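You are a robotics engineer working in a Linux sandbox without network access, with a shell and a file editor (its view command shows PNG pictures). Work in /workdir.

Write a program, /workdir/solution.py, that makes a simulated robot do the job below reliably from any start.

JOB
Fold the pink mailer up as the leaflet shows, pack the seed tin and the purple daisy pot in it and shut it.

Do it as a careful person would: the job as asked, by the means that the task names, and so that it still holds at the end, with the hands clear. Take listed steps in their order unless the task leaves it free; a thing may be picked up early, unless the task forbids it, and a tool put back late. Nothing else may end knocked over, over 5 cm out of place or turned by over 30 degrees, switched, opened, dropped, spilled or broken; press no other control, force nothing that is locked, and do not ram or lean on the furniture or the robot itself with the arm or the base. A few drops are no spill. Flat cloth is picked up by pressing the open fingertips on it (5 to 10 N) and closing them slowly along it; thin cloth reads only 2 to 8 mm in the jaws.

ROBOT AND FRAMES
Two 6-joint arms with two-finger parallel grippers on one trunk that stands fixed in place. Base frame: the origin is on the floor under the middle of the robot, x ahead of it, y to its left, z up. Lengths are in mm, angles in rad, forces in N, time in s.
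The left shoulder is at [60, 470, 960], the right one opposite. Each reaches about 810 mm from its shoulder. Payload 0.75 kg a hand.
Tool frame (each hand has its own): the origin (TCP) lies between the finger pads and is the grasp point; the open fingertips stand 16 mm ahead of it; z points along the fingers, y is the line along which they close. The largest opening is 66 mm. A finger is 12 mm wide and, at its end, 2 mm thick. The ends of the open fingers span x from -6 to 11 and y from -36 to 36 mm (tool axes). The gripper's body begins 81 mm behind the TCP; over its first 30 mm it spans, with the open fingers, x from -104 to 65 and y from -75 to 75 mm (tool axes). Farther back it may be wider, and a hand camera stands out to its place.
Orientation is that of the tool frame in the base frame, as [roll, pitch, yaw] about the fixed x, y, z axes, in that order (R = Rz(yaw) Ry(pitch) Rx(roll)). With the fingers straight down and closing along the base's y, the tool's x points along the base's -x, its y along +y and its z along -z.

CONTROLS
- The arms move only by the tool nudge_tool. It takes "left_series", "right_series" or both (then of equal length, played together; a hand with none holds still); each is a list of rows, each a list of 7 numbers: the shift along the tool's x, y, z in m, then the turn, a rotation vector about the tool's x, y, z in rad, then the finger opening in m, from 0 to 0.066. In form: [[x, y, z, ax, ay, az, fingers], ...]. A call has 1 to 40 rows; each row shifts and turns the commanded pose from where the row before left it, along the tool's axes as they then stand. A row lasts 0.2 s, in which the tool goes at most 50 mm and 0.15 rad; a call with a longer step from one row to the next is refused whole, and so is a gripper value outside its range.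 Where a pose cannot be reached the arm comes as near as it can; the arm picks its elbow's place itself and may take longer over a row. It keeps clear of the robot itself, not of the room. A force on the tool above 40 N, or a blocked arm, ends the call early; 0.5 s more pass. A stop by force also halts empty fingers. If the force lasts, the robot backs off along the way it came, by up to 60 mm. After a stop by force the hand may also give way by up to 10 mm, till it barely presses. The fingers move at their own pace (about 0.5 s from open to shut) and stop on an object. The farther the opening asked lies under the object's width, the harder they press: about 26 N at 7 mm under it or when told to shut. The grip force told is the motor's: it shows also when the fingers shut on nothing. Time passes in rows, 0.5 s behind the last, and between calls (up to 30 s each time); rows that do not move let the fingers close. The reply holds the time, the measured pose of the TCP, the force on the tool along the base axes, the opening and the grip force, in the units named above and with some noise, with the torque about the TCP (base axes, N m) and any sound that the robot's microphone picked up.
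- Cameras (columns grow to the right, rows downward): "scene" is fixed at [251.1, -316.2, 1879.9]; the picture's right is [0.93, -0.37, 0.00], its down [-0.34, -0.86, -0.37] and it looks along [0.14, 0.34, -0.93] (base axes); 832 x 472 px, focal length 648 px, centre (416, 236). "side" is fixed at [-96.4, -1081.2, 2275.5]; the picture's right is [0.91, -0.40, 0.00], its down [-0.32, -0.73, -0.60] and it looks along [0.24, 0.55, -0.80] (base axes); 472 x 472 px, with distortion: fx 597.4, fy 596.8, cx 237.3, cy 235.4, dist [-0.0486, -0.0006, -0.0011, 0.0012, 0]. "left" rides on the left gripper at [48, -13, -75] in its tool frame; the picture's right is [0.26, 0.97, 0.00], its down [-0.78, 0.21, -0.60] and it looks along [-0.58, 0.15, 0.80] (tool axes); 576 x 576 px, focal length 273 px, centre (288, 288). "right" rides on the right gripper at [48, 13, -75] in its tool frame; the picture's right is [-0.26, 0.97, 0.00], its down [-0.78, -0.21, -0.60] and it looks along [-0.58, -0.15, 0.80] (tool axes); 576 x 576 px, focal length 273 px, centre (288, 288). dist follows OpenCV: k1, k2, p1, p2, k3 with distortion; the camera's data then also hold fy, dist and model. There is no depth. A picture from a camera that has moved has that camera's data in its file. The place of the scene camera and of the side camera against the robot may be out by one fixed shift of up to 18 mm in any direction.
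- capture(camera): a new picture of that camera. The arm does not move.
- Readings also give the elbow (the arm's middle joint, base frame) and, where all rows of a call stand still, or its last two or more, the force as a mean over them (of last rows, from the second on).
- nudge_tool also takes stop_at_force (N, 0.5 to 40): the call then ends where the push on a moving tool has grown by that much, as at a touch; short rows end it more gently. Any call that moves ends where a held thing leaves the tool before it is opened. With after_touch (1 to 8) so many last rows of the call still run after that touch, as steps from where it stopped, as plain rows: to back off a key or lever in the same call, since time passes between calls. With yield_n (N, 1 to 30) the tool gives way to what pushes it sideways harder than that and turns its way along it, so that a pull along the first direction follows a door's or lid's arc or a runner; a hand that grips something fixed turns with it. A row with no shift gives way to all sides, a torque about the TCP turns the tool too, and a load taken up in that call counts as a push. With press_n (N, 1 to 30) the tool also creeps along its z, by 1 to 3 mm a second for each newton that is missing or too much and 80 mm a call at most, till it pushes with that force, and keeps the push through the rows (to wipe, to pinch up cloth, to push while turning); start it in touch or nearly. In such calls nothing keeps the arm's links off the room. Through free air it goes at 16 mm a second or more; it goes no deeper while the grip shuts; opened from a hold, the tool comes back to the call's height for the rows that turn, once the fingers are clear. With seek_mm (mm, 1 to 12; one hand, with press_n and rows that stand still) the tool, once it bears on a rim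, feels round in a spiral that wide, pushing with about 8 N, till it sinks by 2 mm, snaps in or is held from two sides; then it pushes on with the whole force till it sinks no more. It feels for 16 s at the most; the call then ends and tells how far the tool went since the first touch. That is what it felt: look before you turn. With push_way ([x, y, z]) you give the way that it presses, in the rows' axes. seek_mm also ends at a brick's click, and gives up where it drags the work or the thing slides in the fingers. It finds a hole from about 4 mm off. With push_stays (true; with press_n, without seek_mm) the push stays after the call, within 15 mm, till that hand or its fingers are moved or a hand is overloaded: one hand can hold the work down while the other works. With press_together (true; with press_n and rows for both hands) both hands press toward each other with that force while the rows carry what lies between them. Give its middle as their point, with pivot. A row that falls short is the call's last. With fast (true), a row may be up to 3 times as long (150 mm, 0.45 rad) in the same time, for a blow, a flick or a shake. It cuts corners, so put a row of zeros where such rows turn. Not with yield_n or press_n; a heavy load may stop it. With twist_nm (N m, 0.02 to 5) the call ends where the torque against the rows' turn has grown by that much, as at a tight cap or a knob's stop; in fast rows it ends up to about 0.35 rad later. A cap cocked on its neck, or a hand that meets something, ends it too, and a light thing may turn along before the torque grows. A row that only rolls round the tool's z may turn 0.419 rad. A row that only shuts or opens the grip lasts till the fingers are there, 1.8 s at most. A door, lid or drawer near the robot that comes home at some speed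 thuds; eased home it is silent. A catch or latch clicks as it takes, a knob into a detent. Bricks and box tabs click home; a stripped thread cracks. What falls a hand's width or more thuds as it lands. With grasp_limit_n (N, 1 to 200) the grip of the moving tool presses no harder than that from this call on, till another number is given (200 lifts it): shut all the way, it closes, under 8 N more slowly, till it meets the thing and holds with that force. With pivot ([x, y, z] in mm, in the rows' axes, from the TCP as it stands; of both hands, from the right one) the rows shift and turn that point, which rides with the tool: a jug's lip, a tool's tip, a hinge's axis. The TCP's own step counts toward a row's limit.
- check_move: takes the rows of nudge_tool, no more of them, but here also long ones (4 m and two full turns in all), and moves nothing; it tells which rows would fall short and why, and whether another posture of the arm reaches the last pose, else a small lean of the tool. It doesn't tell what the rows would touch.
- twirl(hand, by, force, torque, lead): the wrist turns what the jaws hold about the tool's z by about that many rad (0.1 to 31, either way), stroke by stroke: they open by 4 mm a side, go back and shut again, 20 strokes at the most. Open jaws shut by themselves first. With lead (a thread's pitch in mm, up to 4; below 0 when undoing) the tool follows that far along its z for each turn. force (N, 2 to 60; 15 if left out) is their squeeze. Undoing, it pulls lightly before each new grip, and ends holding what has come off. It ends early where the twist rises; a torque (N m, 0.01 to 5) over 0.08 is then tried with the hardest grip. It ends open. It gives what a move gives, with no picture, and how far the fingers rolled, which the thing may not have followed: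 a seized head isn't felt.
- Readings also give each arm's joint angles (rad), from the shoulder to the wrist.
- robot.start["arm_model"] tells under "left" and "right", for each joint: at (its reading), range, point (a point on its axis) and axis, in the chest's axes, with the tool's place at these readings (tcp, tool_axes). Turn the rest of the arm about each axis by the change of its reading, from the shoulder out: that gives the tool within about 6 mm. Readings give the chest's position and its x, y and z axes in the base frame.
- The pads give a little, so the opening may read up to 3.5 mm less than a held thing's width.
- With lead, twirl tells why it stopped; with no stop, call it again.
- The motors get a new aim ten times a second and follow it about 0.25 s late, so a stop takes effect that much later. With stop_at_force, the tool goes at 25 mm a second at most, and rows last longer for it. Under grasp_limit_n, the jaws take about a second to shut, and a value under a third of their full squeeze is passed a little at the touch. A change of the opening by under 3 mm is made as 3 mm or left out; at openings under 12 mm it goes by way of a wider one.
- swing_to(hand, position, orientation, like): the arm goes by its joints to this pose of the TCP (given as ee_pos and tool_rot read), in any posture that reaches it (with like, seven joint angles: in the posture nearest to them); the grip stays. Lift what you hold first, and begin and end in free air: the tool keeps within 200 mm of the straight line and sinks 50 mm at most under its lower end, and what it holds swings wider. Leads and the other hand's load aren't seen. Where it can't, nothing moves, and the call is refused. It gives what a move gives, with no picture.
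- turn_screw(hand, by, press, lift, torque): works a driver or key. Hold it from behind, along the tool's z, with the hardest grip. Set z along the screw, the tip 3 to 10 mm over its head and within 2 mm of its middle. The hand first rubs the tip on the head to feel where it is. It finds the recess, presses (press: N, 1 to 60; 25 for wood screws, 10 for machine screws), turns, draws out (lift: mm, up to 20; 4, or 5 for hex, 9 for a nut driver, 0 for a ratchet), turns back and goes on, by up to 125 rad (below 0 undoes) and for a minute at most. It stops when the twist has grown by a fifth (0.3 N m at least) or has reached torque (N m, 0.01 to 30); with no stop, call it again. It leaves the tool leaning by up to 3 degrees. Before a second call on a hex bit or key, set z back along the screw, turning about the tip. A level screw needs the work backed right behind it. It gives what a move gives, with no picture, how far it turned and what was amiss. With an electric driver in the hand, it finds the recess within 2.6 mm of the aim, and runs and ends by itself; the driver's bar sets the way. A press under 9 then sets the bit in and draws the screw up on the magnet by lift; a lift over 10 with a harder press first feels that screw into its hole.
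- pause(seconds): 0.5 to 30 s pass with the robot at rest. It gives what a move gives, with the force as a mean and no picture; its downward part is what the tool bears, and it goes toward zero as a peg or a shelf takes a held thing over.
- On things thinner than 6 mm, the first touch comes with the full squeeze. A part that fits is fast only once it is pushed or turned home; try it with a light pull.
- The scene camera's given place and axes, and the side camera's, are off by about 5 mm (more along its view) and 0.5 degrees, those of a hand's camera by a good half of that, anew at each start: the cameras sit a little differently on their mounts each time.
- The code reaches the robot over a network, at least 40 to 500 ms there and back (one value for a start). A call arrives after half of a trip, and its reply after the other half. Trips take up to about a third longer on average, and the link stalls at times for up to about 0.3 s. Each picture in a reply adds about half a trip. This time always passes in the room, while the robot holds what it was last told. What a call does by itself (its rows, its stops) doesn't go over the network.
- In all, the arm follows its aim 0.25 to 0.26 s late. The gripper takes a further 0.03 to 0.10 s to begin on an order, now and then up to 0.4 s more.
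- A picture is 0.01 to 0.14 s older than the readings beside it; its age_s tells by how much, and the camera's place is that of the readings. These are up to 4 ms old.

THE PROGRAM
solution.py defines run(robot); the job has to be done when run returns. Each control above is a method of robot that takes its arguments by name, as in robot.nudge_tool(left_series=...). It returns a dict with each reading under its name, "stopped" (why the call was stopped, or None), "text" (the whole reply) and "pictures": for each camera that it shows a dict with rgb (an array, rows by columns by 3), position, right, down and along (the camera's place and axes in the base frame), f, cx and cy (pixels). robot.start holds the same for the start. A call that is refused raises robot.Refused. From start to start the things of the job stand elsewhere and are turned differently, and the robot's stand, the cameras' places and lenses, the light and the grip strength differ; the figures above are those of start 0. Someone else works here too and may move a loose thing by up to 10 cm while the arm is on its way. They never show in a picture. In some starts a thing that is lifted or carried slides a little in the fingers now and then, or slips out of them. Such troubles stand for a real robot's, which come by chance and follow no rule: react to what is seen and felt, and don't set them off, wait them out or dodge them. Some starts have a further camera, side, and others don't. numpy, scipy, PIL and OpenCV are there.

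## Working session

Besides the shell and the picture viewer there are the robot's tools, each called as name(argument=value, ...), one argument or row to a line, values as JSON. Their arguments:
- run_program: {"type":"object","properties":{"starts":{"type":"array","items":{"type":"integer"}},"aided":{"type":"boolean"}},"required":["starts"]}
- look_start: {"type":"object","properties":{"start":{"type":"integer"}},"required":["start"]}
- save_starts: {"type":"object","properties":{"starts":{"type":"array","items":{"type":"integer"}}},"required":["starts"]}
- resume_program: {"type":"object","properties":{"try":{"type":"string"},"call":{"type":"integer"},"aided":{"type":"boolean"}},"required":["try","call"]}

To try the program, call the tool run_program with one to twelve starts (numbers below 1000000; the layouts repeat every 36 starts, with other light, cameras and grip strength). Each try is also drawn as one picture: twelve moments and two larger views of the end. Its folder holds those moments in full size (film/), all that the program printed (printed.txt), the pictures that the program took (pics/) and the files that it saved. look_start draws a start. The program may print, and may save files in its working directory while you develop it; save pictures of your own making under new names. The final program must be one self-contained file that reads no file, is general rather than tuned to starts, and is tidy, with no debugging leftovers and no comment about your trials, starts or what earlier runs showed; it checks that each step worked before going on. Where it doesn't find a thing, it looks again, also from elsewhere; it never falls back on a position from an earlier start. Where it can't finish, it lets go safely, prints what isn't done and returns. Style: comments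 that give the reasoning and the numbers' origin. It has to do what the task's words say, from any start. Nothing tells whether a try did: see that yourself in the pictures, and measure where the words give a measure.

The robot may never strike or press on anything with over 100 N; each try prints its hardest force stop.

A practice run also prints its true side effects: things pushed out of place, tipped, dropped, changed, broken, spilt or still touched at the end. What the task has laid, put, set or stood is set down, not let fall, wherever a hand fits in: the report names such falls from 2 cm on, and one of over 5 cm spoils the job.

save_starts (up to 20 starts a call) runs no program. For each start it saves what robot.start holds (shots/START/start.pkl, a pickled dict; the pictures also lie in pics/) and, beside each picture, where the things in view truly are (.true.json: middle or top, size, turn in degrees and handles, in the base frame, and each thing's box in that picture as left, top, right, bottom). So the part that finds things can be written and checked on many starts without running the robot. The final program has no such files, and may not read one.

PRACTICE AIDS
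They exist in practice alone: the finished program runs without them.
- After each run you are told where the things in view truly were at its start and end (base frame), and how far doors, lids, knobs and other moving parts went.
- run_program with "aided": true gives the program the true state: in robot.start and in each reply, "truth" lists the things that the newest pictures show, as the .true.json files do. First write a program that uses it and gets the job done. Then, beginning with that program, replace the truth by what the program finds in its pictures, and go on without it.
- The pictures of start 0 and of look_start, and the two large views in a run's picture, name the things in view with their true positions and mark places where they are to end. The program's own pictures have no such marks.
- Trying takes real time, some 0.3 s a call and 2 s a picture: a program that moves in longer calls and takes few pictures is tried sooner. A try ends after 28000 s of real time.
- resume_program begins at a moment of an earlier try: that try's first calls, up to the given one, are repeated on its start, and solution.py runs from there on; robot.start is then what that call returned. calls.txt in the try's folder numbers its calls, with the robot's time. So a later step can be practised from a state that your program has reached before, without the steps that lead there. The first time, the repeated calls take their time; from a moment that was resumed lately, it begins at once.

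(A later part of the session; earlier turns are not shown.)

run_program(
  starts=[113,114,115,116,117,118,119,120,121,122,123,124],
  aided=true,
)

```text
start 113: the program ran to its end; ended at 1453 s after 787 calls; force stops 0; side effects: none; picture: runs/077_start113/film.png
truly, at the start (base frame, mm): pink mailer middle [344.0, 59.0, 741.0], turned -74.0 degrees; seed tin middle [561.0, -218.0, 749.0], turned 36.0 degrees; pink mailer inside top [347.0, 60.0, 743.0], turned -74.0 degrees; purple daisy pot middle [379.0, -258.0, 758.0], turned -178.0 degrees; pink mailer front wall middle [261.0, 35.0, 741.0], turned to 0.0 degrees (shut 90.0, open 0.0); pink mailer left front ear middle [233.0, 135.0, 741.0], turned to -0.0 degrees (shut 90.0, open 0.0); pink mailer left outer wall middle [311.0, 170.0, 741.0], turned to -0.0 degrees (shut 90.0, open 0.0); pink mailer left wall top middle [301.0, 205.0, 741.0], turned to 0.0 degrees (shut 90.0, open 0.0); pink mailer right front ear middle [291.0, -64.0, 741.0], turned to -0.0 degrees (shut 90.0, open 0.0); pink mailer right inner wall middle [396.0, -121.0, 741.0], turned to 0.0 degrees (shut 90.0, open 0.0); pink mailer back wall middle [427.0, 83.0, 741.0], turned to -0.0 degrees (shut 90.0, open 0.0); pink mailer left back ear middle [396.0, 182.0, 741.0], turned to 0.0 degrees (shut 90.0, open 0.0); pink mailer right wall top middle [386.0, -87.0, 741.0], turned to 0.0 degrees (shut 90.0, open 0.0); pink mailer left inner wall middle [292.0, 239.0, 741.0], turned to 0.0 degrees (shut 90.0, open 0.0); pink mailer right outer wall middle [376.0, -52.0, 741.0], turned to -0.0 degrees (shut 90.0, open 0.0); pink mailer right back ear middle [454.0, -17.0, 741.0], turned to 0.0 degrees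 (shut 90.0, open 0.0)
truly, at the end (base frame, mm): pink mailer middle [385.0, 21.0, 741.0], turned -93.0 degrees; seed tin middle [382.0, 5.0, 752.0], turned 27.0 degrees; pink mailer inside top [389.0, 20.0, 743.0], turned -93.0 degrees; purple daisy pot middle [407.0, 50.0, 761.0], turned -3.0 degrees; pink mailer right wall top middle [381.0, -59.0, 806.0], turned to 93.1 degrees (shut 90.0, open 0.0); pink mailer left wall top middle [390.0, 101.0, 806.0], turned to 92.9 degrees (shut 90.0, open 0.0); pink mailer right outer wall middle [381.0, -63.0, 774.0], turned to 89.6 degrees (shut 90.0, open 0.0); pink mailer left outer wall middle [390.0, 104.0, 774.0], turned to 89.6 degrees (shut 90.0, open 0.0); pink mailer right back ear middle [411.0, -61.0, 772.0], turned to 89.5 degrees (shut 90.0, open 0.0); pink mailer right inner wall middle [381.0, -56.0, 774.0], turned to 86.3 degrees (shut 90.0, open 0.0); pink mailer right lid wing middle [383.0, -47.0, 781.0], turned to 100.8 degrees (shut 90.0, open 0.0); pink mailer left lid wing middle [391.0, 92.0, 780.0], turned to 91.7 degrees (shut 90.0, open 0.0); pink mailer left inner wall middle [390.0, 97.0, 774.0], turned to 86.5 degrees (shut 90.0, open 0.0); pink mailer left back ear middle [419.0, 99.0, 772.0], turned to 89.5 degrees (shut 90.0, open 0.0); pink mailer left front ear middle [359.0, 102.0, 773.0], turned to 89.6 degrees (shut 90.0, open 0.0); pink mailer right front ear middle [351.0, -58.0, 773.0], turned to 89.5 degrees (shut 90.0, open 0.0)
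truly, parts that move: pink mailer front wall turns from 90 (shut) to 0 (open) degrees: 0 at the start, 0 to 143.8 on the way, 89.2 at the end; pink mailer left front ear turns from 90 (shut) to 0 (open) degrees: -0 at the start, -12.2 to 172 on the way, 89.6 at the end; pink mailer left outer wall turns from 90 (shut) to 0 (open) degrees: -0 at the start, -0.5 to 90.5 on the way, 89.6 at the end; pink mailer left wall top turns from 90 (shut) to 0 (open) degrees: 0 at the start, 0 to 94 on the way, 92.9 at the end; pink mailer right front ear turns from 90 (shut) to 0 (open) degrees: -0 at the start, -12.5 to 172 on the way, 89.5 at the end; pink mailer right inner wall turns from 90 (shut) to 0 (open) degrees: 0 at the start, -0.1 to 110.8 on the way, 86.3 at the end; pink mailer back wall turns from 90 (shut) to 0 (open) degrees: -0 at the start, -0 to 148.8 on the way, 90.4 at the end; pink mailer left back ear turns from 90 (shut) to 0 (open) degrees: 0 at the start, -15.9 to 172 on the way, 89.5 at the end

start 114: the program ran to its end; ended at 1305 s after 618 calls; force stops 0; side effects: none; picture: runs/077_start114/film.png
truly, at the start (base frame, mm): pink mailer middle [246.0, 59.0, 741.0], turned -86.0 degrees; seed tin middle [400.0, -194.0, 749.0], turned 24.0 degrees; pink mailer inside top [250.0, 60.0, 743.0], turned -86.0 degrees; purple daisy pot middle [528.0, -151.0, 758.0], turned -177.0 degrees; pink mailer back wall middle [333.0, 66.0, 741.0], turned to -0.0 degrees (shut 90.0, open 0.0); pink mailer lid middle [417.0, 72.0, 741.0], turned to -0.0 degrees (shut 90.0, open 0.0); pink mailer left back ear middle [324.0, 169.0, 741.0], turned to 0.0 degrees (shut 90.0, open 0.0); pink mailer left lid wing middle [410.0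, 167.0, 741.0], turned to 0.0 degrees (shut 90.0, open 0.0); pink mailer right back ear middle [338.0, -38.0, 741.0], turned to 0.0 degrees (shut 90.0, open 0.0); pink mailer left outer wall middle [238.0, 175.0, 741.0], turned to -0.0 degrees (shut 90.0, open 0.0); pink mailer right lid wing middle [424.0, -24.0, 741.0], turned to 0.0 degrees (shut 90.0, open 0.0); pink mailer right inner wall middle [260.0, -127.0, 741.0], turned to 0.0 degrees (shut 90.0, open 0.0); pink mailer left wall top middle [235.0, 211.0, 741.0], turned to 0.0 degrees (shut 90.0, open 0.0); pink mailer tuck flap middle [498.0, 77.0, 741.0], turned to -0.0 degrees (shut 90.0, open 0.0); pink mailer right outer wall middle [254.0, -56.0, 741.0], turned to -0.0 degrees (shut 90.0, open 0.0); pink mailer front wall middle [160.0, 53.0, 741.0], turned to -0.0 degrees (shut 90.0, open 0.0)
truly, at the end (base frame, mm): pink mailer middle [376.0, 16.0, 741.0], turned -92.0 degrees; seed tin middle [368.0, 0.0, 752.0], turned 9.0 degrees; pink mailer inside top [380.0, 16.0, 743.0], turned -92.0 degrees; purple daisy pot middle [397.0, 44.0, 761.0], turned -168.0 degrees; pink mailer left wall top middle [378.0, 96.0, 807.0], turned to 88.6 degrees (shut 90.0, open 0.0); pink mailer right wall top middle [373.0, -64.0, 806.0], turned to 93.2 degrees (shut 90.0, open 0.0); pink mailer left outer wall middle [378.0, 100.0, 774.0], turned to 89.6 degrees (shut 90.0, open 0.0); pink mailer right outer wall middle [373.0, -67.0, 774.0], turned to 89.6 degrees (shut 90.0, open 0.0); pink mailer left lid wing middle [379.0, 87.0, 780.0], turned to 92.7 degrees (shut 90.0, open 0.0); pink mailer right back ear middle [403.0, -65.0, 772.0], turned to 89.7 degrees (shut 90.0, open 0.0); pink mailer left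 inner wall middle [378.0, 92.0, 775.0], turned to 90.7 degrees (shut 90.0, open 0.0); pink mailer right lid wing middle [375.0, -55.0, 780.0], turned to 92.9 degrees (shut 90.0, open 0.0); pink mailer left back ear middle [408.0, 95.0, 772.0], turned to 90.0 degrees (shut 90.0, open 0.0); pink mailer right inner wall middle [373.0, -60.0, 774.0], turned to 86.1 degrees (shut 90.0, open 0.0); pink mailer left front ear middle [348.0, 97.0, 773.0], turned to 90.0 degrees (shut 90.0, open 0.0); pink mailer right front ear middle [343.0, -63.0, 773.0], turned to 89.7 degrees (shut 90.0, open 0.0)
truly, parts that move: pink mailer back wall turns from 90 (shut) to 0 (open) degrees: -0 at the start, -0 to 150.4 on the way, 90.3 at the end; pink mailer lid turns from 90 (shut) to 0 (open) degrees: -0 at the start, -9 to 91.4 on the way, 91.3 at the end; pink mailer left back ear turns from 90 (shut) to 0 (open) degrees: 0 at the start, -19.5 to 172 on the way, 90 at the end; pink mailer left lid wing turns from 90 (shut) to 0 (open) degrees: 0 at the start, -3.2 to 172 on the way, 92.7 at the end; pink mailer right back ear turns from 90 (shut) to 0 (open) degrees: 0 at the start, -31.9 to 172 on the way, 89.7 at the end; pink mailer left outer wall turns from 90 (shut) to 0 (open) degrees: -0 at the start, -0 to 90.7 on the way, 89.6 at the end; pink mailer right lid wing turns from 90 (shut) to 0 (open) degrees: 0 at the start, 0 to 172 on the way, 92.9 at the end; pink mailer right inner wall turns from 90 (shut) to 0 (open) degrees: 0 at the start, 0 to 109.2 on the way, 86.1 at the end

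start 115: the program ran to its end; ended at 1123 s after 624 calls; force stops 0; side effects: none; picture: runs/077_start115/film.png
truly, at the start (base frame, mm): pink mailer middle [384.0, 85.0, 741.0], turned -68.0 degrees; seed tin middle [313.0, -127.0, 749.0], turned -131.0 degrees; pink mailer inside top [387.0, 87.0, 743.0], turned -68.0 degrees; purple daisy pot middle [637.0, -179.0, 758.0], turned -119.0 degrees; pink mailer left outer wall middle [341.0, 193.0, 741.0], turned to -0.0 degrees (shut 90.0, open 0.0); pink mailer left back ear middle [424.0, 213.0, 741.0], turned to 0.0 degrees (shut 90.0, open 0.0); pink mailer left wall top middle [327.0, 226.0, 741.0], turned to 0.0 degrees (shut 90.0, open 0.0); pink mailer back wall middle [464.0, 117.0, 741.0], turned to -0.0 degrees (shut 90.0, open 0.0); pink mailer left inner wall middle [314.0, 259.0, 741.0], turned to 0.0 degrees (shut 90.0, open 0.0); pink mailer left front ear middle [266.0, 150.0, 741.0], turned to -0.0 degrees (shut 90.0, open 0.0); pink mailer left lid wing middle [507.0, 238.0, 741.0], turned to 0.0 degrees (shut 90.0, open 0.0); pink mailer front wall middle [304.0, 53.0, 741.0], turned to 0.0 degrees (shut 90.0, open 0.0); pink mailer lid middle [543.0, 149.0, 741.0], turned to -0.0 degrees (shut 90.0, open 0.0); pink mailer right back ear middle [501.0, 20.0, 741.0], turned to 0.0 degrees (shut 90.0, open 0.0); pink mailer right outer wall middle [427.0, -22.0, 741.0], turned to -0.0 degrees (shut 90.0, open 0.0); pink mailer right front ear middle [343.0, -43.0, 741.0], turned to -0.0 degrees (shut 90.0, open 0.0)
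truly, at the end (base frame, mm): pink mailer middle [395.0, 12.0, 741.0], turned -91.0 degrees; seed tin middle [389.0, -6.0, 752.0], turned -144.0 degrees; pink mailer inside top [399.0, 12.0, 743.0], turned -91.0 degrees; purple daisy pot middle [412.0, 38.0, 761.0], turned -110.0 degrees; pink mailer right wall top middle [393.0, -68.0, 806.0], turned to 93.1 degrees (shut 90.0, open 0.0); pink mailer left wall top middle [397.0, 92.0, 806.0], turned to 93.0 degrees (shut 90.0, open 0.0); pink mailer right outer wall middle [393.0, -72.0, 774.0], turned to 89.6 degrees (shut 90.0, open 0.0); pink mailer right lid wing middle [395.0, -59.0, 780.0], turned to 91.8 degrees (shut 90.0, open 0.0); pink mailer right back ear middle [423.0, -69.0, 772.0], turned to 89.5 degrees (shut 90.0, open 0.0); pink mailer left outer wall middle [398.0, 95.0, 774.0], turned to 89.6 degrees (shut 90.0, open 0.0); pink mailer right inner wall middle [393.0, -65.0, 774.0], turned to 86.3 degrees (shut 90.0, open 0.0); pink mailer left lid wing middle [399.0, 83.0, 780.0], turned to 92.8 degrees (shut 90.0, open 0.0); pink mailer left inner wall middle [397.0, 88.0, 774.0], turned to 86.3 degrees (shut 90.0, open 0.0); pink mailer left back ear middle [427.0, 91.0, 772.0], turned to 89.5 degrees (shut 90.0, open 0.0); pink mailer right front ear middle [363.0, -67.0, 773.0], turned to 89.5 degrees (shut 90.0, open 0.0); pink mailer left front ear middle [367.0, 93.0, 773.0], turned to 89.5 degrees (shut 90.0, open 0.0)
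truly, parts that move: pink mailer left outer wall turns from 90 (shut) to 0 (open) degrees: -0 at the start, -0 to 90.5 on the way, 89.6 at the end; pink mailer left back ear turns from 90 (shut) to 0 (open) degrees: 0 at the start, -17.9 to 172 on the way, 89.5 at the end; pink mailer left wall top turns from 90 (shut) to 0 (open) degrees: 0 at the start, 0 to 95 on the way, 93 at the end; pink mailer back wall turns from 90 (shut) to 0 (open) degrees: -0 at the start, -0 to 149.8 on the way, 90.3 at the end; pink mailer left inner wall turns from 90 (shut) to 0 (open) degrees: 0 at the start, 0 to 109.6 on the way, 86.3 at the end; pink mailer left front ear turns from 90 (shut) to 0 (open) degrees: -0 at the start, -10.9 to 172 on the way, 89.5 at the end; pink mailer left lid wing turns from 90 (shut) to 0 (open) degrees: 0 at the start, -3.2 to 172 on the way, 92.8 at the end; pink mailer front wall turns from 90 (shut) to 0 (open) degrees: 0 at the start, 0 to 143.3 on the way, 89.3 at the end

start 116: the program ran to its end; ended at 1201 s after 656 calls; force stops 0; side effects: none; picture: runs/077_start116/film.png
truly, at the start (base frame, mm): pink mailer middle [358.0, 133.0, 741.0], turned -90.0 degrees; seed tin middle [311.0, -159.0, 749.0], turned 14.0 degrees; pink mailer inside top [362.0, 133.0, 743.0], turned -90.0 degrees; purple daisy pot middle [557.0, -55.0, 758.0], turned -71.0 degrees; pink mailer left outer wall middle [358.0, 249.0, 741.0], turned to -0.0 degrees (shut 90.0, open 0.0); pink mailer left back ear middle [443.0, 236.0, 741.0], turned to 0.0 degrees (shut 90.0, open 0.0); pink mailer left wall top middle [358.0, 285.0, 741.0], turned to 0.0 degrees (shut 90.0, open 0.0); pink mailer back wall middle [444.0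, 132.0, 741.0], turned to -0.0 degrees (shut 90.0, open 0.0); pink mailer left front ear middle [273.0, 237.0, 741.0], turned to -0.0 degrees (shut 90.0, open 0.0); pink mailer front wall middle [272.0, 133.0, 741.0], turned to -0.0 degrees (shut 90.0, open 0.0); pink mailer left inner wall middle [359.0, 320.0, 741.0], turned to 0.0 degrees (shut 90.0, open 0.0); pink mailer right inner wall middle [357.0, -54.0, 741.0], turned to 0.0 degrees (shut 90.0, open 0.0); pink mailer left lid wing middle [530.0, 228.0, 741.0], turned to 0.0 degrees (shut 90.0, open 0.0); pink mailer right wall top middle [357.0, -19.0, 741.0], turned to 0.0 degrees (shut 90.0, open 0.0); pink mailer lid middle [529.0, 132.0, 741.0], turned to -0.0 degrees (shut 90.0, open 0.0); pink mailer right outer wall middle [357.0, 17.0, 741.0], turned to -0.0 degrees (shut 90.0, open 0.0)
truly, at the end (base frame, mm): pink mailer middle [393.0, 13.0, 741.0], turned -92.0 degrees; seed tin middle [390.0, -6.0, 752.0], turned 2.0 degrees; pink mailer inside top [397.0, 13.0, 743.0], turned -92.0 degrees; purple daisy pot middle [410.0, 41.0, 761.0], turned -61.0 degrees; pink mailer right wall top middle [390.0, -67.0, 806.0], turned to 93.4 degrees (shut 90.0, open 0.0); pink mailer left wall top middle [396.0, 93.0, 806.0], turned to 92.6 degrees (shut 90.0, open 0.0); pink mailer right outer wall middle [390.0, -71.0, 774.0], turned to 89.6 degrees (shut 90.0, open 0.0); pink mailer right back ear middle [420.0, -68.0, 772.0], turned to 89.5 degrees (shut 90.0, open 0.0); pink mailer right lid wing middle [392.0, -58.0, 780.0], turned to 93.2 degrees (shut 90.0, open 0.0); pink mailer right inner wall middle [391.0, -64.0, 774.0], turned to 86.0 degrees (shut 90.0, open 0.0); pink mailer left outer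 wall middle [396.0, 96.0, 774.0], turned to 89.6 degrees (shut 90.0, open 0.0); pink mailer right front ear middle [360.0, -66.0, 773.0], turned to 89.9 degrees (shut 90.0, open 0.0); pink mailer left inner wall middle [396.0, 89.0, 774.0], turned to 86.7 degrees (shut 90.0, open 0.0); pink mailer left back ear middle [425.0, 92.0, 772.0], turned to 89.9 degrees (shut 90.0, open 0.0); pink mailer left lid wing middle [397.0, 81.0, 781.0], turned to 99.5 degrees (shut 90.0, open 0.0); pink mailer left front ear middle [365.0, 94.0, 773.0], turned to 90.0 degrees (shut 90.0, open 0.0)
truly, parts that move: pink mailer left outer wall turns from 90 (shut) to 0 (open) degrees: -0 at the start, -0 to 90.7 on the way, 89.6 at the end; pink mailer left back ear turns from 90 (shut) to 0 (open) degrees: 0 at the start, -17.1 to 172 on the way, 89.9 at the end; pink mailer left wall top turns from 90 (shut) to 0 (open) degrees: 0 at the start, 0 to 93.9 on the way, 92.6 at the end; pink mailer back wall turns from 90 (shut) to 0 (open) degrees: -0 at the start, -0 to 149.3 on the way, 90.1 at the end; pink mailer left front ear turns from 90 (shut) to 0 (open) degrees: -0 at the start, -11 to 172 on the way, 90 at the end; pink mailer front wall turns from 90 (shut) to 0 (open) degrees: -0 at the start, -0 to 143.2 on the way, 89.2 at the end; pink mailer left inner wall turns from 90 (shut) to 0 (open) degrees: 0 at the start, 0 to 110 on the way, 86.7 at the end; pink mailer right inner wall turns from 90 (shut) to 0 (open) degrees: 0 at the start, 0 to 109.5 on the way, 86 at the end

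start 117: the program ran to its end; ended at 154 s after 72 calls; force stops 0; side effects: none; picture: runs/077_start117/film.png
truly, at the start (base frame, mm): pink mailer middle [345.0, 169.0, 741.0], turned -55.0 degrees; seed tin middle [329.0, -58.0, 749.0], turned -116.0 degrees; pink mailer inside top [349.0, 171.0, 743.0], turned -55.0 degrees; purple daisy pot middle [543.0, -61.0, 758.0], turned -2.0 degrees; pink mailer left lid wing middle [430.0, 346.0, 741.0], turned to 0.0 degrees (shut 90.0, open 0.0); pink mailer lid middle [485.0, 268.0, 741.0], turned to -0.0 degrees (shut 90.0, open 0.0); pink mailer tuck flap middle [552.0, 315.0, 741.0], turned to -0.0 degrees (shut 90.0, open 0.0); pink mailer left back ear middle [355.0, 303.0, 741.0], turned to 0.0 degrees (shut 90.0, open 0.0); pink mailer back wall middle [416.0, 219.0, 741.0], turned to -0.0 degrees (shut 90.0, open 0.0); tea towel middle [533.0, 496.0, 758.0], its own corners [[526.0, 510.0, 741.0], [480.0, 404.0, 745.0], [488.0, 411.0, 754.0], [641.0, 572.0, 741.0]], 30% lying open; pink mailer right lid wing middle [541.0, 189.0, 741.0], turned to 0.0 degrees (shut 90.0, open 0.0); pink mailer left outer wall middle [278.0, 263.0, 741.0], turned to -0.0 degrees (shut 90.0, open 0.0); pink mailer left wall top middle [258.0, 293.0, 741.0], turned to 0.0 degrees (shut 90.0, open 0.0); pink mailer right back ear middle [475.0, 133.0, 741.0], turned to 0.0 degrees (shut 90.0, open 0.0); pink mailer left inner wall middle [237.0, 321.0, 741.0], turned to 0.0 degrees (shut 90.0, open 0.0); pink mailer right outer wall middle [412.0, 74.0, 741.0], turned to -0.0 degrees (shut 90.0, open 0.0)
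truly, at the end (base frame, mm): pink mailer middle [350.0, 172.0, 742.0], turned -54.0 degrees; seed tin middle [329.0, -58.0, 749.0], turned -116.0 degrees; pink mailer inside top [354.0, 174.0, 743.0], turned -54.0 degrees; purple daisy pot middle [543.0, -61.0, 758.0], turned -2.0 degrees; pink mailer left lid wing middle [434.0, 350.0, 742.0], turned to 0.0 degrees (shut 90.0, open 0.0); pink mailer left back ear middle [359.0, 306.0, 742.0], turned to 0.0 degrees (shut 90.0, open 0.0); pink mailer right front ear middle [341.0, 38.0, 742.0], turned to 0.0 degrees (shut 90.0, open 0.0); pink mailer right inner wall middle [459.0, 20.0, 742.0], turned to -0.0 degrees (shut 90.0, open 0.0); pink mailer right wall top middle [439.0, 49.0, 742.0], turned to 0.2 degrees (shut 90.0, open 0.0); pink mailer right outer wall middle [418.0, 78.0, 742.0], turned to -0.0 degrees (shut 90.0, open 0.0); pink mailer left wall top middle [262.0, 296.0, 742.0], turned to -0.0 degrees (shut 90.0, open 0.0); pink mailer left inner wall middle [241.0, 324.0, 742.0], turned to -0.0 degrees (shut 90.0, open 0.0); pink mailer left outer wall middle [283.0, 267.0, 742.0], turned to 0.0 degrees (shut 90.0, open 0.0); pink mailer lid middle [490.0, 272.0, 742.0], turned to -0.0 degrees (shut 90.0, open 0.0); pink mailer back wall middle [421.0, 223.0, 742.0], turned to -0.0 degrees (shut 90.0, open 0.0); tea towel middle [533.0, 496.0, 758.0], its own corners [[526.0, 510.0, 741.0], [480.0, 404.0, 745.0], [488.0, 411.0, 754.0], [641.0, 572.0, 741.0]], 30% lying open
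truly, parts that move: pink mailer left lid wing turns from 90 (shut) to 0 (open) degrees: 0 at the start, 0 to 0 on the way, 0 at the end; pink mailer lid turns from 90 (shut) to 0 (open) degrees: -0 at the start, -0 to -0 on the way, -0 at the end; pink mailer tuck flap turns from 90 (shut) to 0 (open) degrees: -0 at the start, -0 to -0 on the way, -0 at the end; pink mailer left back ear turns from 90 (shut) to 0 (open) degrees: 0 at the start, 0 to 0 on the way, 0 at the end; pink mailer back wall turns from 90 (shut) to 0 (open) degrees: -0 at the start, -0 to -0 on the way, -0 at the end; pink mailer right lid wing turns from 90 (shut) to 0 (open) degrees: 0 at the start, 0 to 0 on the way, 0 at the end; pink mailer left outer wall turns from 90 (shut) to 0 (open) degrees: -0 at the start, -0 to -0 on the way, 0 at the end; pink mailer left wall top turns from 90 (shut) to 0 (open) degrees: 0 at the start, 0 to 0 on the way, -0 at the end

start 118: the program ran to its end; ended at 1163 s after 623 calls; force stops 0; side effects: none; picture: runs/077_start118/film.png
truly, at the start (base frame, mm): pink mailer middle [316.0, 40.0, 741.0], turned -66.0 degrees; seed tin middle [510.0, -41.0, 749.0], turned -77.0 degrees; pink mailer inside top [320.0, 42.0, 743.0], turned -66.0 degrees; purple daisy pot middle [582.0, -49.0, 758.0], turned 8.0 degrees; pink mailer left back ear middle [351.0, 170.0, 741.0], turned to 0.0 degrees (shut 90.0, open 0.0); pink mailer right inner wall middle [393.0, -130.0, 741.0], turned to 0.0 degrees (shut 90.0, open 0.0); pink mailer left lid wing middle [433.0, 199.0, 741.0], turned to 0.0 degrees (shut 90.0, open 0.0); pink mailer right wall top middle [379.0, -98.0, 741.0], turned to 0.0 degrees (shut 90.0, open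 0.0); pink mailer back wall middle [395.0, 76.0, 741.0], turned to -0.0 degrees (shut 90.0, open 0.0); pink mailer lid middle [472.0, 111.0, 741.0], turned to -0.0 degrees (shut 90.0, open 0.0); pink mailer right outer wall middle [364.0, -65.0, 741.0], turned to -0.0 degrees (shut 90.0, open 0.0); pink mailer left outer wall middle [268.0, 146.0, 741.0], turned to -0.0 degrees (shut 90.0, open 0.0); pink mailer right front ear middle [281.0, -89.0, 741.0], turned to -0.0 degrees (shut 90.0, open 0.0); pink mailer left wall top middle [253.0, 179.0, 741.0], turned to 0.0 degrees (shut 90.0, open 0.0); pink mailer left inner wall middle [239.0, 211.0, 741.0], turned to 0.0 degrees (shut 90.0, open 0.0); pink mailer tuck flap middle [546.0, 145.0, 741.0], turned to -0.0 degrees (shut 90.0, open 0.0)
truly, at the end (base frame, mm): pink mailer middle [375.0, 19.0, 741.0], turned -93.0 degrees; seed tin middle [369.0, 2.0, 752.0], turned -89.0 degrees; pink mailer inside top [379.0, 18.0, 743.0], turned -93.0 degrees; purple daisy pot middle [396.0, 48.0, 761.0], turned 14.0 degrees; pink mailer right wall top middle [372.0, -62.0, 806.0], turned to 93.1 degrees (shut 90.0, open 0.0); pink mailer left wall top middle [379.0, 99.0, 806.0], turned to 93.1 degrees (shut 90.0, open 0.0); pink mailer right outer wall middle [372.0, -65.0, 774.0], turned to 89.6 degrees (shut 90.0, open 0.0); pink mailer left outer wall middle [379.0, 102.0, 774.0], turned to 89.6 degrees (shut 90.0, open 0.0); pink mailer right back ear middle [401.0, -63.0, 772.0], turned to 89.5 degrees (shut 90.0, open 0.0); pink mailer right lid wing middle [374.0, -52.0, 780.0], turned to 92.3 degrees (shut 90.0, open 0.0); pink mailer right inner wall middle [372.0, -58.0, 774.0], turned to 86.2 degrees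 (shut 90.0, open 0.0); pink mailer left lid wing middle [380.0, 89.0, 780.0], turned to 92.6 degrees (shut 90.0, open 0.0); pink mailer left inner wall middle [379.0, 95.0, 774.0], turned to 86.2 degrees (shut 90.0, open 0.0); pink mailer left back ear middle [408.0, 97.0, 772.0], turned to 89.5 degrees (shut 90.0, open 0.0); pink mailer left front ear middle [348.0, 100.0, 773.0], turned to 89.5 degrees (shut 90.0, open 0.0); pink mailer right front ear middle [341.0, -60.0, 773.0], turned to 89.5 degrees (shut 90.0, open 0.0)
truly, parts that move: pink mailer left back ear turns from 90 (shut) to 0 (open) degrees: 0 at the start, -18.1 to 172 on the way, 89.5 at the end; pink mailer right inner wall turns from 90 (shut) to 0 (open) degrees: 0 at the start, 0 to 108.8 on the way, 86.2 at the end; pink mailer left lid wing turns from 90 (shut) to 0 (open) degrees: 0 at the start, -2.8 to 172 on the way, 92.6 at the end; pink mailer right wall top turns from 90 (shut) to 0 (open) degrees: 0 at the start, 0 to 99.2 on the way, 93.1 at the end; pink mailer back wall turns from 90 (shut) to 0 (open) degrees: -0 at the start, -0 to 150.1 on the way, 91.2 at the end; pink mailer lid turns from 90 (shut) to 0 (open) degrees: -0 at the start, -9.5 to 91.4 on the way, 91.4 at the end; pink mailer right outer wall turns from 90 (shut) to 0 (open) degrees: -0 at the start, -0.1 to 90.4 on the way, 89.6 at the end; pink mailer left outer wall turns from 90 (shut) to 0 (open) degrees: -0 at the start, -0 to 90.5 on the way, 89.6 at the end

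start 119: the program ran to its end; ended at 1343 s after 642 calls; force stops 0; side effects: none; picture: runs/077_start119/film.png
truly, at the start (base frame, mm): pink mailer middle [384.0, 121.0, 741.0], turned -87.0 degrees; seed tin middle [320.0, -158.0, 749.0], turned 107.0 degrees; pink mailer inside top [388.0, 121.0, 743.0], turned -87.0 degrees; purple daisy pot middle [604.0, -57.0, 758.0], turned -133.0 degrees; pink mailer front wall middle [298.0, 117.0, 741.0], turned to 0.0 degrees (shut 90.0, open 0.0); pink mailer left front ear middle [294.0, 221.0, 741.0], turned to -0.0 degrees (shut 90.0, open 0.0); pink mailer left outer wall middle [379.0, 237.0, 741.0], turned to -0.0 degrees (shut 90.0, open 0.0); pink mailer right front ear middle [303.0, 14.0, 741.0], turned to -0.0 degrees (shut 90.0, open 0.0); pink mailer back wall middle [470.0, 125.0, 741.0], turned to -0.0 degrees (shut 90.0, open 0.0); pink mailer right outer wall middle [389.0, 5.0, 741.0], turned to -0.0 degrees (shut 90.0, open 0.0); pink mailer left wall top middle [377.0, 273.0, 741.0], turned to 0.0 degrees (shut 90.0, open 0.0); pink mailer left back ear middle [464.0, 229.0, 741.0], turned to 0.0 degrees (shut 90.0, open 0.0); pink mailer right wall top middle [390.0, -30.0, 741.0], turned to 0.0 degrees (shut 90.0, open 0.0); pink mailer left inner wall middle [375.0, 308.0, 741.0], turned to 0.0 degrees (shut 90.0, open 0.0); pink mailer right back ear middle [473.0, 21.0, 741.0], turned to 0.0 degrees (shut 90.0, open 0.0); pink mailer right inner wall middle [392.0, -66.0, 741.0], turned to 0.0 degrees (shut 90.0, open 0.0)
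truly, at the end (base frame, mm): pink mailer middle [386.0, 6.0, 741.0], turned -94.0 degrees; seed tin middle [380.0, -7.0, 752.0], turned 95.0 degrees; pink mailer inside top [390.0, 6.0, 743.0], turned -94.0 degrees; purple daisy pot middle [404.0, 36.0, 761.0], turned -127.0 degrees; pink mailer right wall top middle [380.0, -74.0, 807.0], turned to 89.6 degrees (shut 90.0, open 0.0); pink mailer left wall top middle [392.0, 86.0, 806.0], turned to 91.9 degrees (shut 90.0, open 0.0); pink mailer right outer wall middle [380.0, -77.0, 774.0], turned to 89.6 degrees (shut 90.0, open 0.0); pink mailer left outer wall middle [392.0, 89.0, 774.0], turned to 89.6 degrees (shut 90.0, open 0.0); pink mailer right back ear middle [409.0, -76.0, 772.0], turned to 89.5 degrees (shut 90.0, open 0.0); pink mailer right lid wing middle [382.0, -65.0, 780.0], turned to 92.9 degrees (shut 90.0, open 0.0); pink mailer right inner wall middle [380.0, -70.0, 775.0], turned to 89.7 degrees (shut 90.0, open 0.0); pink mailer left lid wing middle [392.0, 76.0, 780.0], turned to 94.4 degrees (shut 90.0, open 0.0); pink mailer left inner wall middle [391.0, 82.0, 774.0], turned to 87.4 degrees (shut 90.0, open 0.0); pink mailer left back ear middle [421.0, 84.0, 772.0], turned to 90.0 degrees (shut 90.0, open 0.0); pink mailer left front ear middle [361.0, 88.0, 773.0], turned to 89.9 degrees (shut 90.0, open 0.0); pink mailer right front ear middle [349.0, -72.0, 773.0], turned to 89.5 degrees (shut 90.0, open 0.0)
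truly, parts that move: pink mailer front wall turns from 90 (shut) to 0 (open) degrees: 0 at the start, 0 to 144.1 on the way, 89.3 at the end; pink mailer left front ear turns from 90 (shut) to 0 (open) degrees: -0 at the start, -12.8 to 172 on the way, 89.9 at the end; pink mailer left outer wall turns from 90 (shut) to 0 (open) degrees: -0 at the start, -0 to 90.8 on the way, 89.6 at the end; pink mailer right front ear turns from 90 (shut) to 0 (open) degrees: -0 at the start, -13.1 to 172 on the way, 89.5 at the end; pink mailer back wall turns from 90 (shut) to 0 (open) degrees: -0 at the start, -0 to 150.8 on the way, 90.2 at the end; pink mailer right outer wall turns from 90 (shut) to 0 (open) degrees: -0 at the start, -0.1 to 90.5 on the way, 89.6 at the end; pink mailer left wall top turns from 90 (shut) to 0 (open) degrees: 0 at the start, 0 to 93.1 on the way, 91.9 at the end; pink mailer left back ear turns from 90 (shut) to 0 (open) degrees: 0 at the start, -20.7 to 172 on the way, 90 at the end

start 120: the program ran to its end; ended at 1120 s after 629 calls; force stops 0; side effects: none; picture: runs/077_start120/film.png
truly, at the start (base frame, mm): pink mailer middle [301.0, 15.0, 741.0], turned -87.0 degrees; seed tin middle [578.0, -105.0, 749.0], turned -116.0 degrees; pink mailer inside top [305.0, 15.0, 743.0], turned -87.0 degrees; purple daisy pot middle [452.0, -187.0, 758.0], turned -37.0 degrees; pink mailer left back ear middle [379.0, 124.0, 741.0], turned to 0.0 degrees (shut 90.0, open 0.0); pink mailer left outer wall middle [294.0, 131.0, 741.0], turned to -0.0 degrees (shut 90.0, open 0.0); pink mailer left wall top middle [292.0, 167.0, 741.0], turned to 0.0 degrees (shut 90.0, open 0.0); pink mailer right inner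 wall middle [312.0, -172.0, 741.0], turned to 0.0 degrees (shut 90.0, open 0.0); pink mailer right wall top middle [309.0, -137.0, 741.0], turned to 0.0 degrees (shut 90.0, open 0.0); pink mailer left inner wall middle [290.0, 202.0, 741.0], turned to 0.0 degrees (shut 90.0, open 0.0); pink mailer back wall middle [387.0, 20.0, 741.0], turned to -0.0 degrees (shut 90.0, open 0.0); pink mailer right outer wall middle [307.0, -101.0, 741.0], turned to -0.0 degrees (shut 90.0, open 0.0); pink mailer left front ear middle [210.0, 114.0, 741.0], turned to -0.0 degrees (shut 90.0, open 0.0); pink mailer right back ear middle [392.0, -84.0, 741.0], turned to 0.0 degrees (shut 90.0, open 0.0); pink mailer left lid wing middle [466.0, 121.0, 741.0], turned to 0.0 degrees (shut 90.0, open 0.0); pink mailer front wall middle [215.0, 10.0, 741.0], turned to -0.0 degrees (shut 90.0, open 0.0)
truly, at the end (base frame, mm): pink mailer middle [387.0, 7.0, 741.0], turned -92.0 degrees; seed tin middle [383.0, -11.0, 752.0], turned -126.0 degrees; pink mailer inside top [391.0, 7.0, 743.0], turned -92.0 degrees; purple daisy pot middle [407.0, 36.0, 761.0], turned -31.0 degrees; pink mailer left wall top middle [390.0, 87.0, 806.0], turned to 93.0 degrees (shut 90.0, open 0.0); pink mailer right wall top middle [384.0, -73.0, 806.0], turned to 92.1 degrees (shut 90.0, open 0.0); pink mailer left outer wall middle [390.0, 90.0, 774.0], turned to 89.6 degrees (shut 90.0, open 0.0); pink mailer right outer wall middle [384.0, -76.0, 774.0], turned to 89.6 degrees (shut 90.0, open 0.0); pink mailer left lid wing middle [391.0, 78.0, 780.0], turned to 91.0 degrees (shut 90.0, open 0.0); pink mailer left inner wall middle [390.0, 83.0, 774.0], turned to 86.4 degrees (shut 90.0, open 0.0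); pink mailer left back ear middle [419.0, 86.0, 772.0], turned to 90.0 degrees (shut 90.0, open 0.0); pink mailer right back ear middle [414.0, -74.0, 772.0], turned to 89.9 degrees (shut 90.0, open 0.0); pink mailer right lid wing middle [386.0, -64.0, 780.0], turned to 92.5 degrees (shut 90.0, open 0.0); pink mailer left front ear middle [359.0, 88.0, 773.0], turned to 89.7 degrees (shut 90.0, open 0.0); pink mailer right inner wall middle [384.0, -69.0, 774.0], turned to 87.2 degrees (shut 90.0, open 0.0); pink mailer right front ear middle [354.0, -72.0, 773.0], turned to 89.6 degrees (shut 90.0, open 0.0)
truly, parts that move: pink mailer left back ear turns from 90 (shut) to 0 (open) degrees: 0 at the start, -15.6 to 172 on the way, 90 at the end; pink mailer left outer wall turns from 90 (shut) to 0 (open) degrees: -0 at the start, -0.1 to 90.6 on the way, 89.6 at the end; pink mailer left wall top turns from 90 (shut) to 0 (open) degrees: 0 at the start, 0 to 94 on the way, 93 at the end; pink mailer right inner wall turns from 90 (shut) to 0 (open) degrees: 0 at the start, 0 to 109.8 on the way, 87.2 at the end; pink mailer right wall top turns from 90 (shut) to 0 (open) degrees: 0 at the start, 0 to 99 on the way, 92.1 at the end; pink mailer left inner wall turns from 90 (shut) to 0 (open) degrees: 0 at the start, 0 to 110.1 on the way, 86.4 at the end; pink mailer back wall turns from 90 (shut) to 0 (open) degrees: -0 at the start, -0 to 147.8 on the way, 90.3 at the end; pink mailer right outer wall turns from 90 (shut) to 0 (open) degrees: -0 at the start, -0.1 to 90.5 on the way, 89.6 at the end

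start 121: the program ran to its end; ended at 1364 s after 647 calls; force stops 0; side effects: none; picture: runs/077_start121/film.png
truly, at the start (base frame, mm): pink mailer middle [345.0, 136.0, 741.0], turned -114.0 degrees; seed tin middle [327.0, -131.0, 749.0], turned 90.0 degrees; pink mailer inside top [348.0, 134.0, 743.0], turned -114.0 degrees; purple daisy pot middle [422.0, -105.0, 758.0], turned 58.0 degrees; pink mailer left outer wall middle [391.0, 242.0, 741.0], turned to -0.0 degrees (shut 90.0, open 0.0); pink mailer left wall top middle [405.0, 275.0, 741.0], turned to 0.0 degrees (shut 90.0, open 0.0); pink mailer left inner wall middle [419.0, 307.0, 741.0], turned to 0.0 degrees (shut 90.0, open 0.0); pink mailer left back ear middle [464.0, 197.0, 741.0], turned to 0.0 degrees (shut 90.0, open 0.0); pink mailer left front ear middle [308.0, 265.0, 741.0], turned to -0.0 degrees (shut 90.0, open 0.0); pink mailer back wall middle [424.0, 101.0, 741.0], turned to -0.0 degrees (shut 90.0, open 0.0); pink mailer front wall middle [266.0, 170.0, 741.0], turned to 0.0 degrees (shut 90.0, open 0.0); pink mailer right inner wall middle [270.0, -36.0, 741.0], turned to 0.0 degrees (shut 90.0, open 0.0); pink mailer left lid wing middle [540.0, 155.0, 741.0], turned to 0.0 degrees (shut 90.0, open 0.0); pink mailer right wall top middle [284.0, -3.0, 741.0], turned to 0.0 degrees (shut 90.0, open 0.0); pink mailer right back ear middle [381.0, 7.0, 741.0], turned to 0.0 degrees (shut 90.0, open 0.0); pink mailer right outer wall middle [298.0, 29.0, 741.0], turned to -0.0 degrees (shut 90.0, open 0.0)
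truly, at the end (base frame, mm): pink mailer middle [386.0, 21.0, 741.0], turned -91.0 degrees; seed tin middle [381.0, 4.0, 752.0], turned 78.0 degrees; purple daisy pot middle [407.0, 54.0, 761.0], turned 68.0 degrees; pink mailer right wall top middle [385.0, -59.0, 806.0], turned to 93.0 degrees (shut 90.0, open 0.0); pink mailer left wall top middle [387.0, 101.0, 806.0], turned to 92.9 degrees (shut 90.0, open 0.0); pink mailer right outer wall middle [385.0, -63.0, 774.0], turned to 89.6 degrees (shut 90.0, open 0.0); pink mailer left outer wall middle [387.0, 104.0, 774.0], turned to 89.6 degrees (shut 90.0, open 0.0); pink mailer right back ear middle [415.0, -59.0, 772.0], turned to 90.0 degrees (shut 90.0, open 0.0); pink mailer right lid wing middle [387.0, -50.0, 780.0], turned to 92.5 degrees (shut 90.0, open 0.0); pink mailer left lid wing middle [388.0, 91.0, 780.0], turned to 92.9 degrees (shut 90.0, open 0.0); pink mailer right inner wall middle [385.0, -56.0, 774.0], turned to 86.4 degrees (shut 90.0, open 0.0); pink mailer left back ear middle [416.0, 100.0, 772.0], turned to 90.0 degrees (shut 90.0, open 0.0); pink mailer left inner wall middle [387.0, 97.0, 774.0], turned to 86.5 degrees (shut 90.0, open 0.0); pink mailer left front ear middle [356.0, 101.0, 773.0], turned to 90.0 degrees (shut 90.0, open 0.0); pink mailer lid middle [386.0, 21.0, 804.0], turned to 91.5 degrees (shut 90.0, open 0.0); pink mailer back wall middle [439.0, 20.0, 774.0], turned to 91.0 degrees (shut 90.0, open 0.0)
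truly, parts that move: pink mailer left outer wall turns from 90 (shut) to 0 (open) degrees: -0 at the start, -0 to 90.8 on the way, 89.6 at the end; pink mailer left wall top turns from 90 (shut) to 0 (open) degrees: 0 at the start, 0 to 94.1 on the way, 92.9 at the end; pink mailer left inner wall turns from 90 (shut) to 0 (open) degrees: 0 at the start, 0 to 110.5 on the way, 86.5 at the end; pink mailer left back ear turns from 90 (shut) to 0 (open) degrees: 0 at the start, -17.3 to 172 on the way, 90 at the end; pink mailer left front ear turns from 90 (shut) to 0 (open) degrees: -0 at the start, -10.5 to 172 on the way, 90 at the end; pink mailer back wall turns from 90 (shut) to 0 (open) degrees: -0 at the start, -0 to 149.3 on the way, 91 at the end; pink mailer front wall turns from 90 (shut) to 0 (open) degrees: 0 at the start, 0 to 142.9 on the way, 89.3 at the end; pink mailer right inner wall turns from 90 (shut) to 0 (open) degrees: 0 at the start, 0 to 109.5 on the way, 86.4 at the end

start 122: the program ran to its end; ended at 1305 s after 640 calls; force stops 0; side effects: none; picture: runs/077_start122/film.png
truly, at the start (base frame, mm): pink mailer middle [328.0, 94.0, 741.0], turned -126.0 degrees; seed tin middle [320.0, -174.0, 749.0], turned 6.0 degrees; pink mailer inside top [331.0, 91.0, 743.0], turned -126.0 degrees; purple daisy pot middle [490.0, -187.0, 758.0], turned 74.0 degrees; pink mailer right lid wing middle [410.0, -85.0, 741.0], turned to 0.0 degrees (shut 90.0, open 0.0); pink mailer right back ear middle [336.0, -40.0, 741.0], turned to 0.0 degrees (shut 90.0, open 0.0); pink mailer lid middle [467.0, -7.0, 741.0], turned to -0.0 degrees (shut 90.0, open 0.0); pink mailer tuck flap middle [532.0, -55.0, 741.0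], turned to -0.0 degrees (shut 90.0, open 0.0); pink mailer right wall top middle [239.0, -29.0, 741.0], turned to 0.0 degrees (shut 90.0, open 0.0); pink mailer right inner wall middle [218.0, -58.0, 741.0], turned to 0.0 degrees (shut 90.0, open 0.0); pink mailer right outer wall middle [260.0, 0.0, 741.0], turned to -0.0 degrees (shut 90.0, open 0.0); pink mailer back wall middle [398.0, 43.0, 741.0], turned to -0.0 degrees (shut 90.0, open 0.0); pink mailer front wall middle [258.0, 144.0, 741.0], turned to 0.0 degrees (shut 90.0, open 0.0); pink mailer left front ear middle [320.0, 228.0, 741.0], turned to -0.0 degrees (shut 90.0, open 0.0); pink mailer left outer wall middle [396.0, 188.0, 741.0], turned to -0.0 degrees (shut 90.0, open 0.0); pink mailer left wall top middle [417.0, 217.0, 741.0], turned to 0.0 degrees (shut 90.0, open 0.0)
truly, at the end (base frame, mm): pink mailer middle [387.0, 7.0, 741.0], turned -92.0 degrees; seed tin middle [382.0, -10.0, 752.0], turned -7.0 degrees; pink mailer inside top [391.0, 7.0, 743.0], turned -92.0 degrees; pink mailer right wall top middle [384.0, -73.0, 806.0], turned to 92.8 degrees (shut 90.0, open 0.0); pink mailer left wall top middle [391.0, 88.0, 806.0], turned to 93.5 degrees (shut 90.0, open 0.0); pink mailer right outer wall middle [384.0, -76.0, 774.0], turned to 89.6 degrees (shut 90.0, open 0.0); pink mailer right back ear middle [414.0, -74.0, 772.0], turned to 89.5 degrees (shut 90.0, open 0.0); pink mailer right lid wing middle [386.0, -63.0, 780.0], turned to 92.8 degrees (shut 90.0, open 0.0); pink mailer left outer wall middle [391.0, 91.0, 774.0], turned to 89.6 degrees (shut 90.0, open 0.0); pink mailer right inner wall middle [384.0, -69.0, 774.0], turned to 86.6 degrees (shut 90.0, open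 0.0); pink mailer left lid wing middle [392.0, 78.0, 780.0], turned to 93.0 degrees (shut 90.0, open 0.0); pink mailer left back ear middle [420.0, 86.0, 772.0], turned to 89.6 degrees (shut 90.0, open 0.0); pink mailer left inner wall middle [390.0, 84.0, 774.0], turned to 85.8 degrees (shut 90.0, open 0.0); pink mailer right front ear middle [354.0, -71.0, 773.0], turned to 89.9 degrees (shut 90.0, open 0.0); pink mailer left front ear middle [360.0, 89.0, 773.0], turned to 89.7 degrees (shut 90.0, open 0.0); pink mailer lid middle [388.0, 7.0, 804.0], turned to 91.3 degrees (shut 90.0, open 0.0)
truly, parts that move: pink mailer right lid wing turns from 90 (shut) to 0 (open) degrees: 0 at the start, -0.3 to 172 on the way, 92.8 at the end; pink mailer right back ear turns from 90 (shut) to 0 (open) degrees: 0 at the start, -32.9 to 172 on the way, 89.5 at the end; pink mailer lid turns from 90 (shut) to 0 (open) degrees: -0 at the start, -8.8 to 91.4 on the way, 91.3 at the end; pink mailer tuck flap turns from 90 (shut) to 0 (open) degrees: -0 at the start, -0 to 124.4 on the way, 88.3 at the end; pink mailer right wall top turns from 90 (shut) to 0 (open) degrees: 0 at the start, 0 to 99 on the way, 92.8 at the end; pink mailer right inner wall turns from 90 (shut) to 0 (open) degrees: 0 at the start, 0 to 107.9 on the way, 86.6 at the end; pink mailer right outer wall turns from 90 (shut) to 0 (open) degrees: -0 at the start, -0.1 to 90.5 on the way, 89.6 at the end; pink mailer back wall turns from 90 (shut) to 0 (open) degrees: -0 at the start, -0 to 150.6 on the way, 91.2 at the end

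start 123: the program ran to its end; ended at 1007 s after 582 calls; force stops 0; side effects: none; picture: runs/077_start123/film.png
truly, at the start (base frame, mm): pink mailer middle [274.0, -14.0, 741.0], turned -107.0 degrees; seed tin middle [485.0, -225.0, 749.0], turned -66.0 degrees; pink mailer inside top [278.0, -15.0, 743.0], turned -107.0 degrees; purple daisy pot middle [383.0, -258.0, 758.0], turned -4.0 degrees; pink mailer left outer wall middle [308.0, 96.0, 741.0], turned to -0.0 degrees (shut 90.0, open 0.0); pink mailer back wall middle [356.0, -40.0, 741.0], turned to -0.0 degrees (shut 90.0, open 0.0); pink mailer left back ear middle [386.0, 59.0, 741.0], turned to 0.0 degrees (shut 90.0, open 0.0); pink mailer front wall middle [192.0, 12.0, 741.0], turned to 0.0 degrees (shut 90.0, open 0.0); pink mailer left wall top middle [319.0, 131.0, 741.0], turned to 0.0 degrees (shut 90.0, open 0.0); pink mailer left front ear middle [224.0, 110.0, 741.0], turned to -0.0 degrees (shut 90.0, open 0.0); pink mailer right lid wing middle [409.0, -157.0, 741.0], turned to 0.0 degrees (shut 90.0, open 0.0); pink mailer right outer wall middle [239.0, -125.0, 741.0], turned to -0.0 degrees (shut 90.0, open 0.0); pink mailer left inner wall middle [330.0, 164.0, 741.0], turned to 0.0 degrees (shut 90.0, open 0.0); pink mailer right back ear middle [324.0, -139.0, 741.0], turned to 0.0 degrees (shut 90.0, open 0.0); pink mailer lid middle [437.0, -65.0, 741.0], turned to -0.0 degrees (shut 90.0, open 0.0); pink mailer right front ear middle [162.0, -88.0, 741.0], turned to -0.0 degrees (shut 90.0, open 0.0)
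truly, at the end (base frame, mm): pink mailer middle [400.0, 19.0, 741.0], turned -89.0 degrees; seed tin middle [399.0, -1.0, 752.0], turned -76.0 degrees; pink mailer inside top [404.0, 19.0, 743.0], turned -89.0 degrees; purple daisy pot middle [503.0, -56.0, 759.0], turned 47.0 degrees; pink mailer left lid wing middle [460.0, 115.0, 859.0], turned to 2.0 degrees (shut 90.0, open 0.0); pink mailer right lid wing middle [463.0, -77.0, 858.0], turned to 0.1 degrees (shut 90.0, open 0.0); pink mailer right wall top middle [400.0, -62.0, 807.0], turned to 81.8 degrees (shut 90.0, open 0.0); pink mailer left wall top middle [399.0, 99.0, 807.0], turned to 80.6 degrees (shut 90.0, open 0.0); pink mailer right outer wall middle [401.0, -65.0, 774.0], turned to 89.6 degrees (shut 90.0, open 0.0); pink mailer right inner wall middle [400.0, -58.0, 776.0], turned to 97.5 degrees (shut 90.0, open 0.0); pink mailer right back ear middle [431.0, -61.0, 773.0], turned to 89.5 degrees (shut 90.0, open 0.0); pink mailer tuck flap middle [473.0, 19.0, 939.0], turned to 0.0 degrees (shut 90.0, open 0.0); pink mailer right front ear middle [370.0, -62.0, 773.0], turned to 89.5 degrees (shut 90.0, open 0.0); pink mailer left outer wall middle [398.0, 102.0, 774.0], turned to 89.6 degrees (shut 90.0, open 0.0); pink mailer left back ear middle [429.0, 99.0, 773.0], turned to 89.5 degrees (shut 90.0, open 0.0); pink mailer left inner wall middle [399.0, 95.0, 776.0], turned to 98.7 degrees (shut 90.0, open 0.0)
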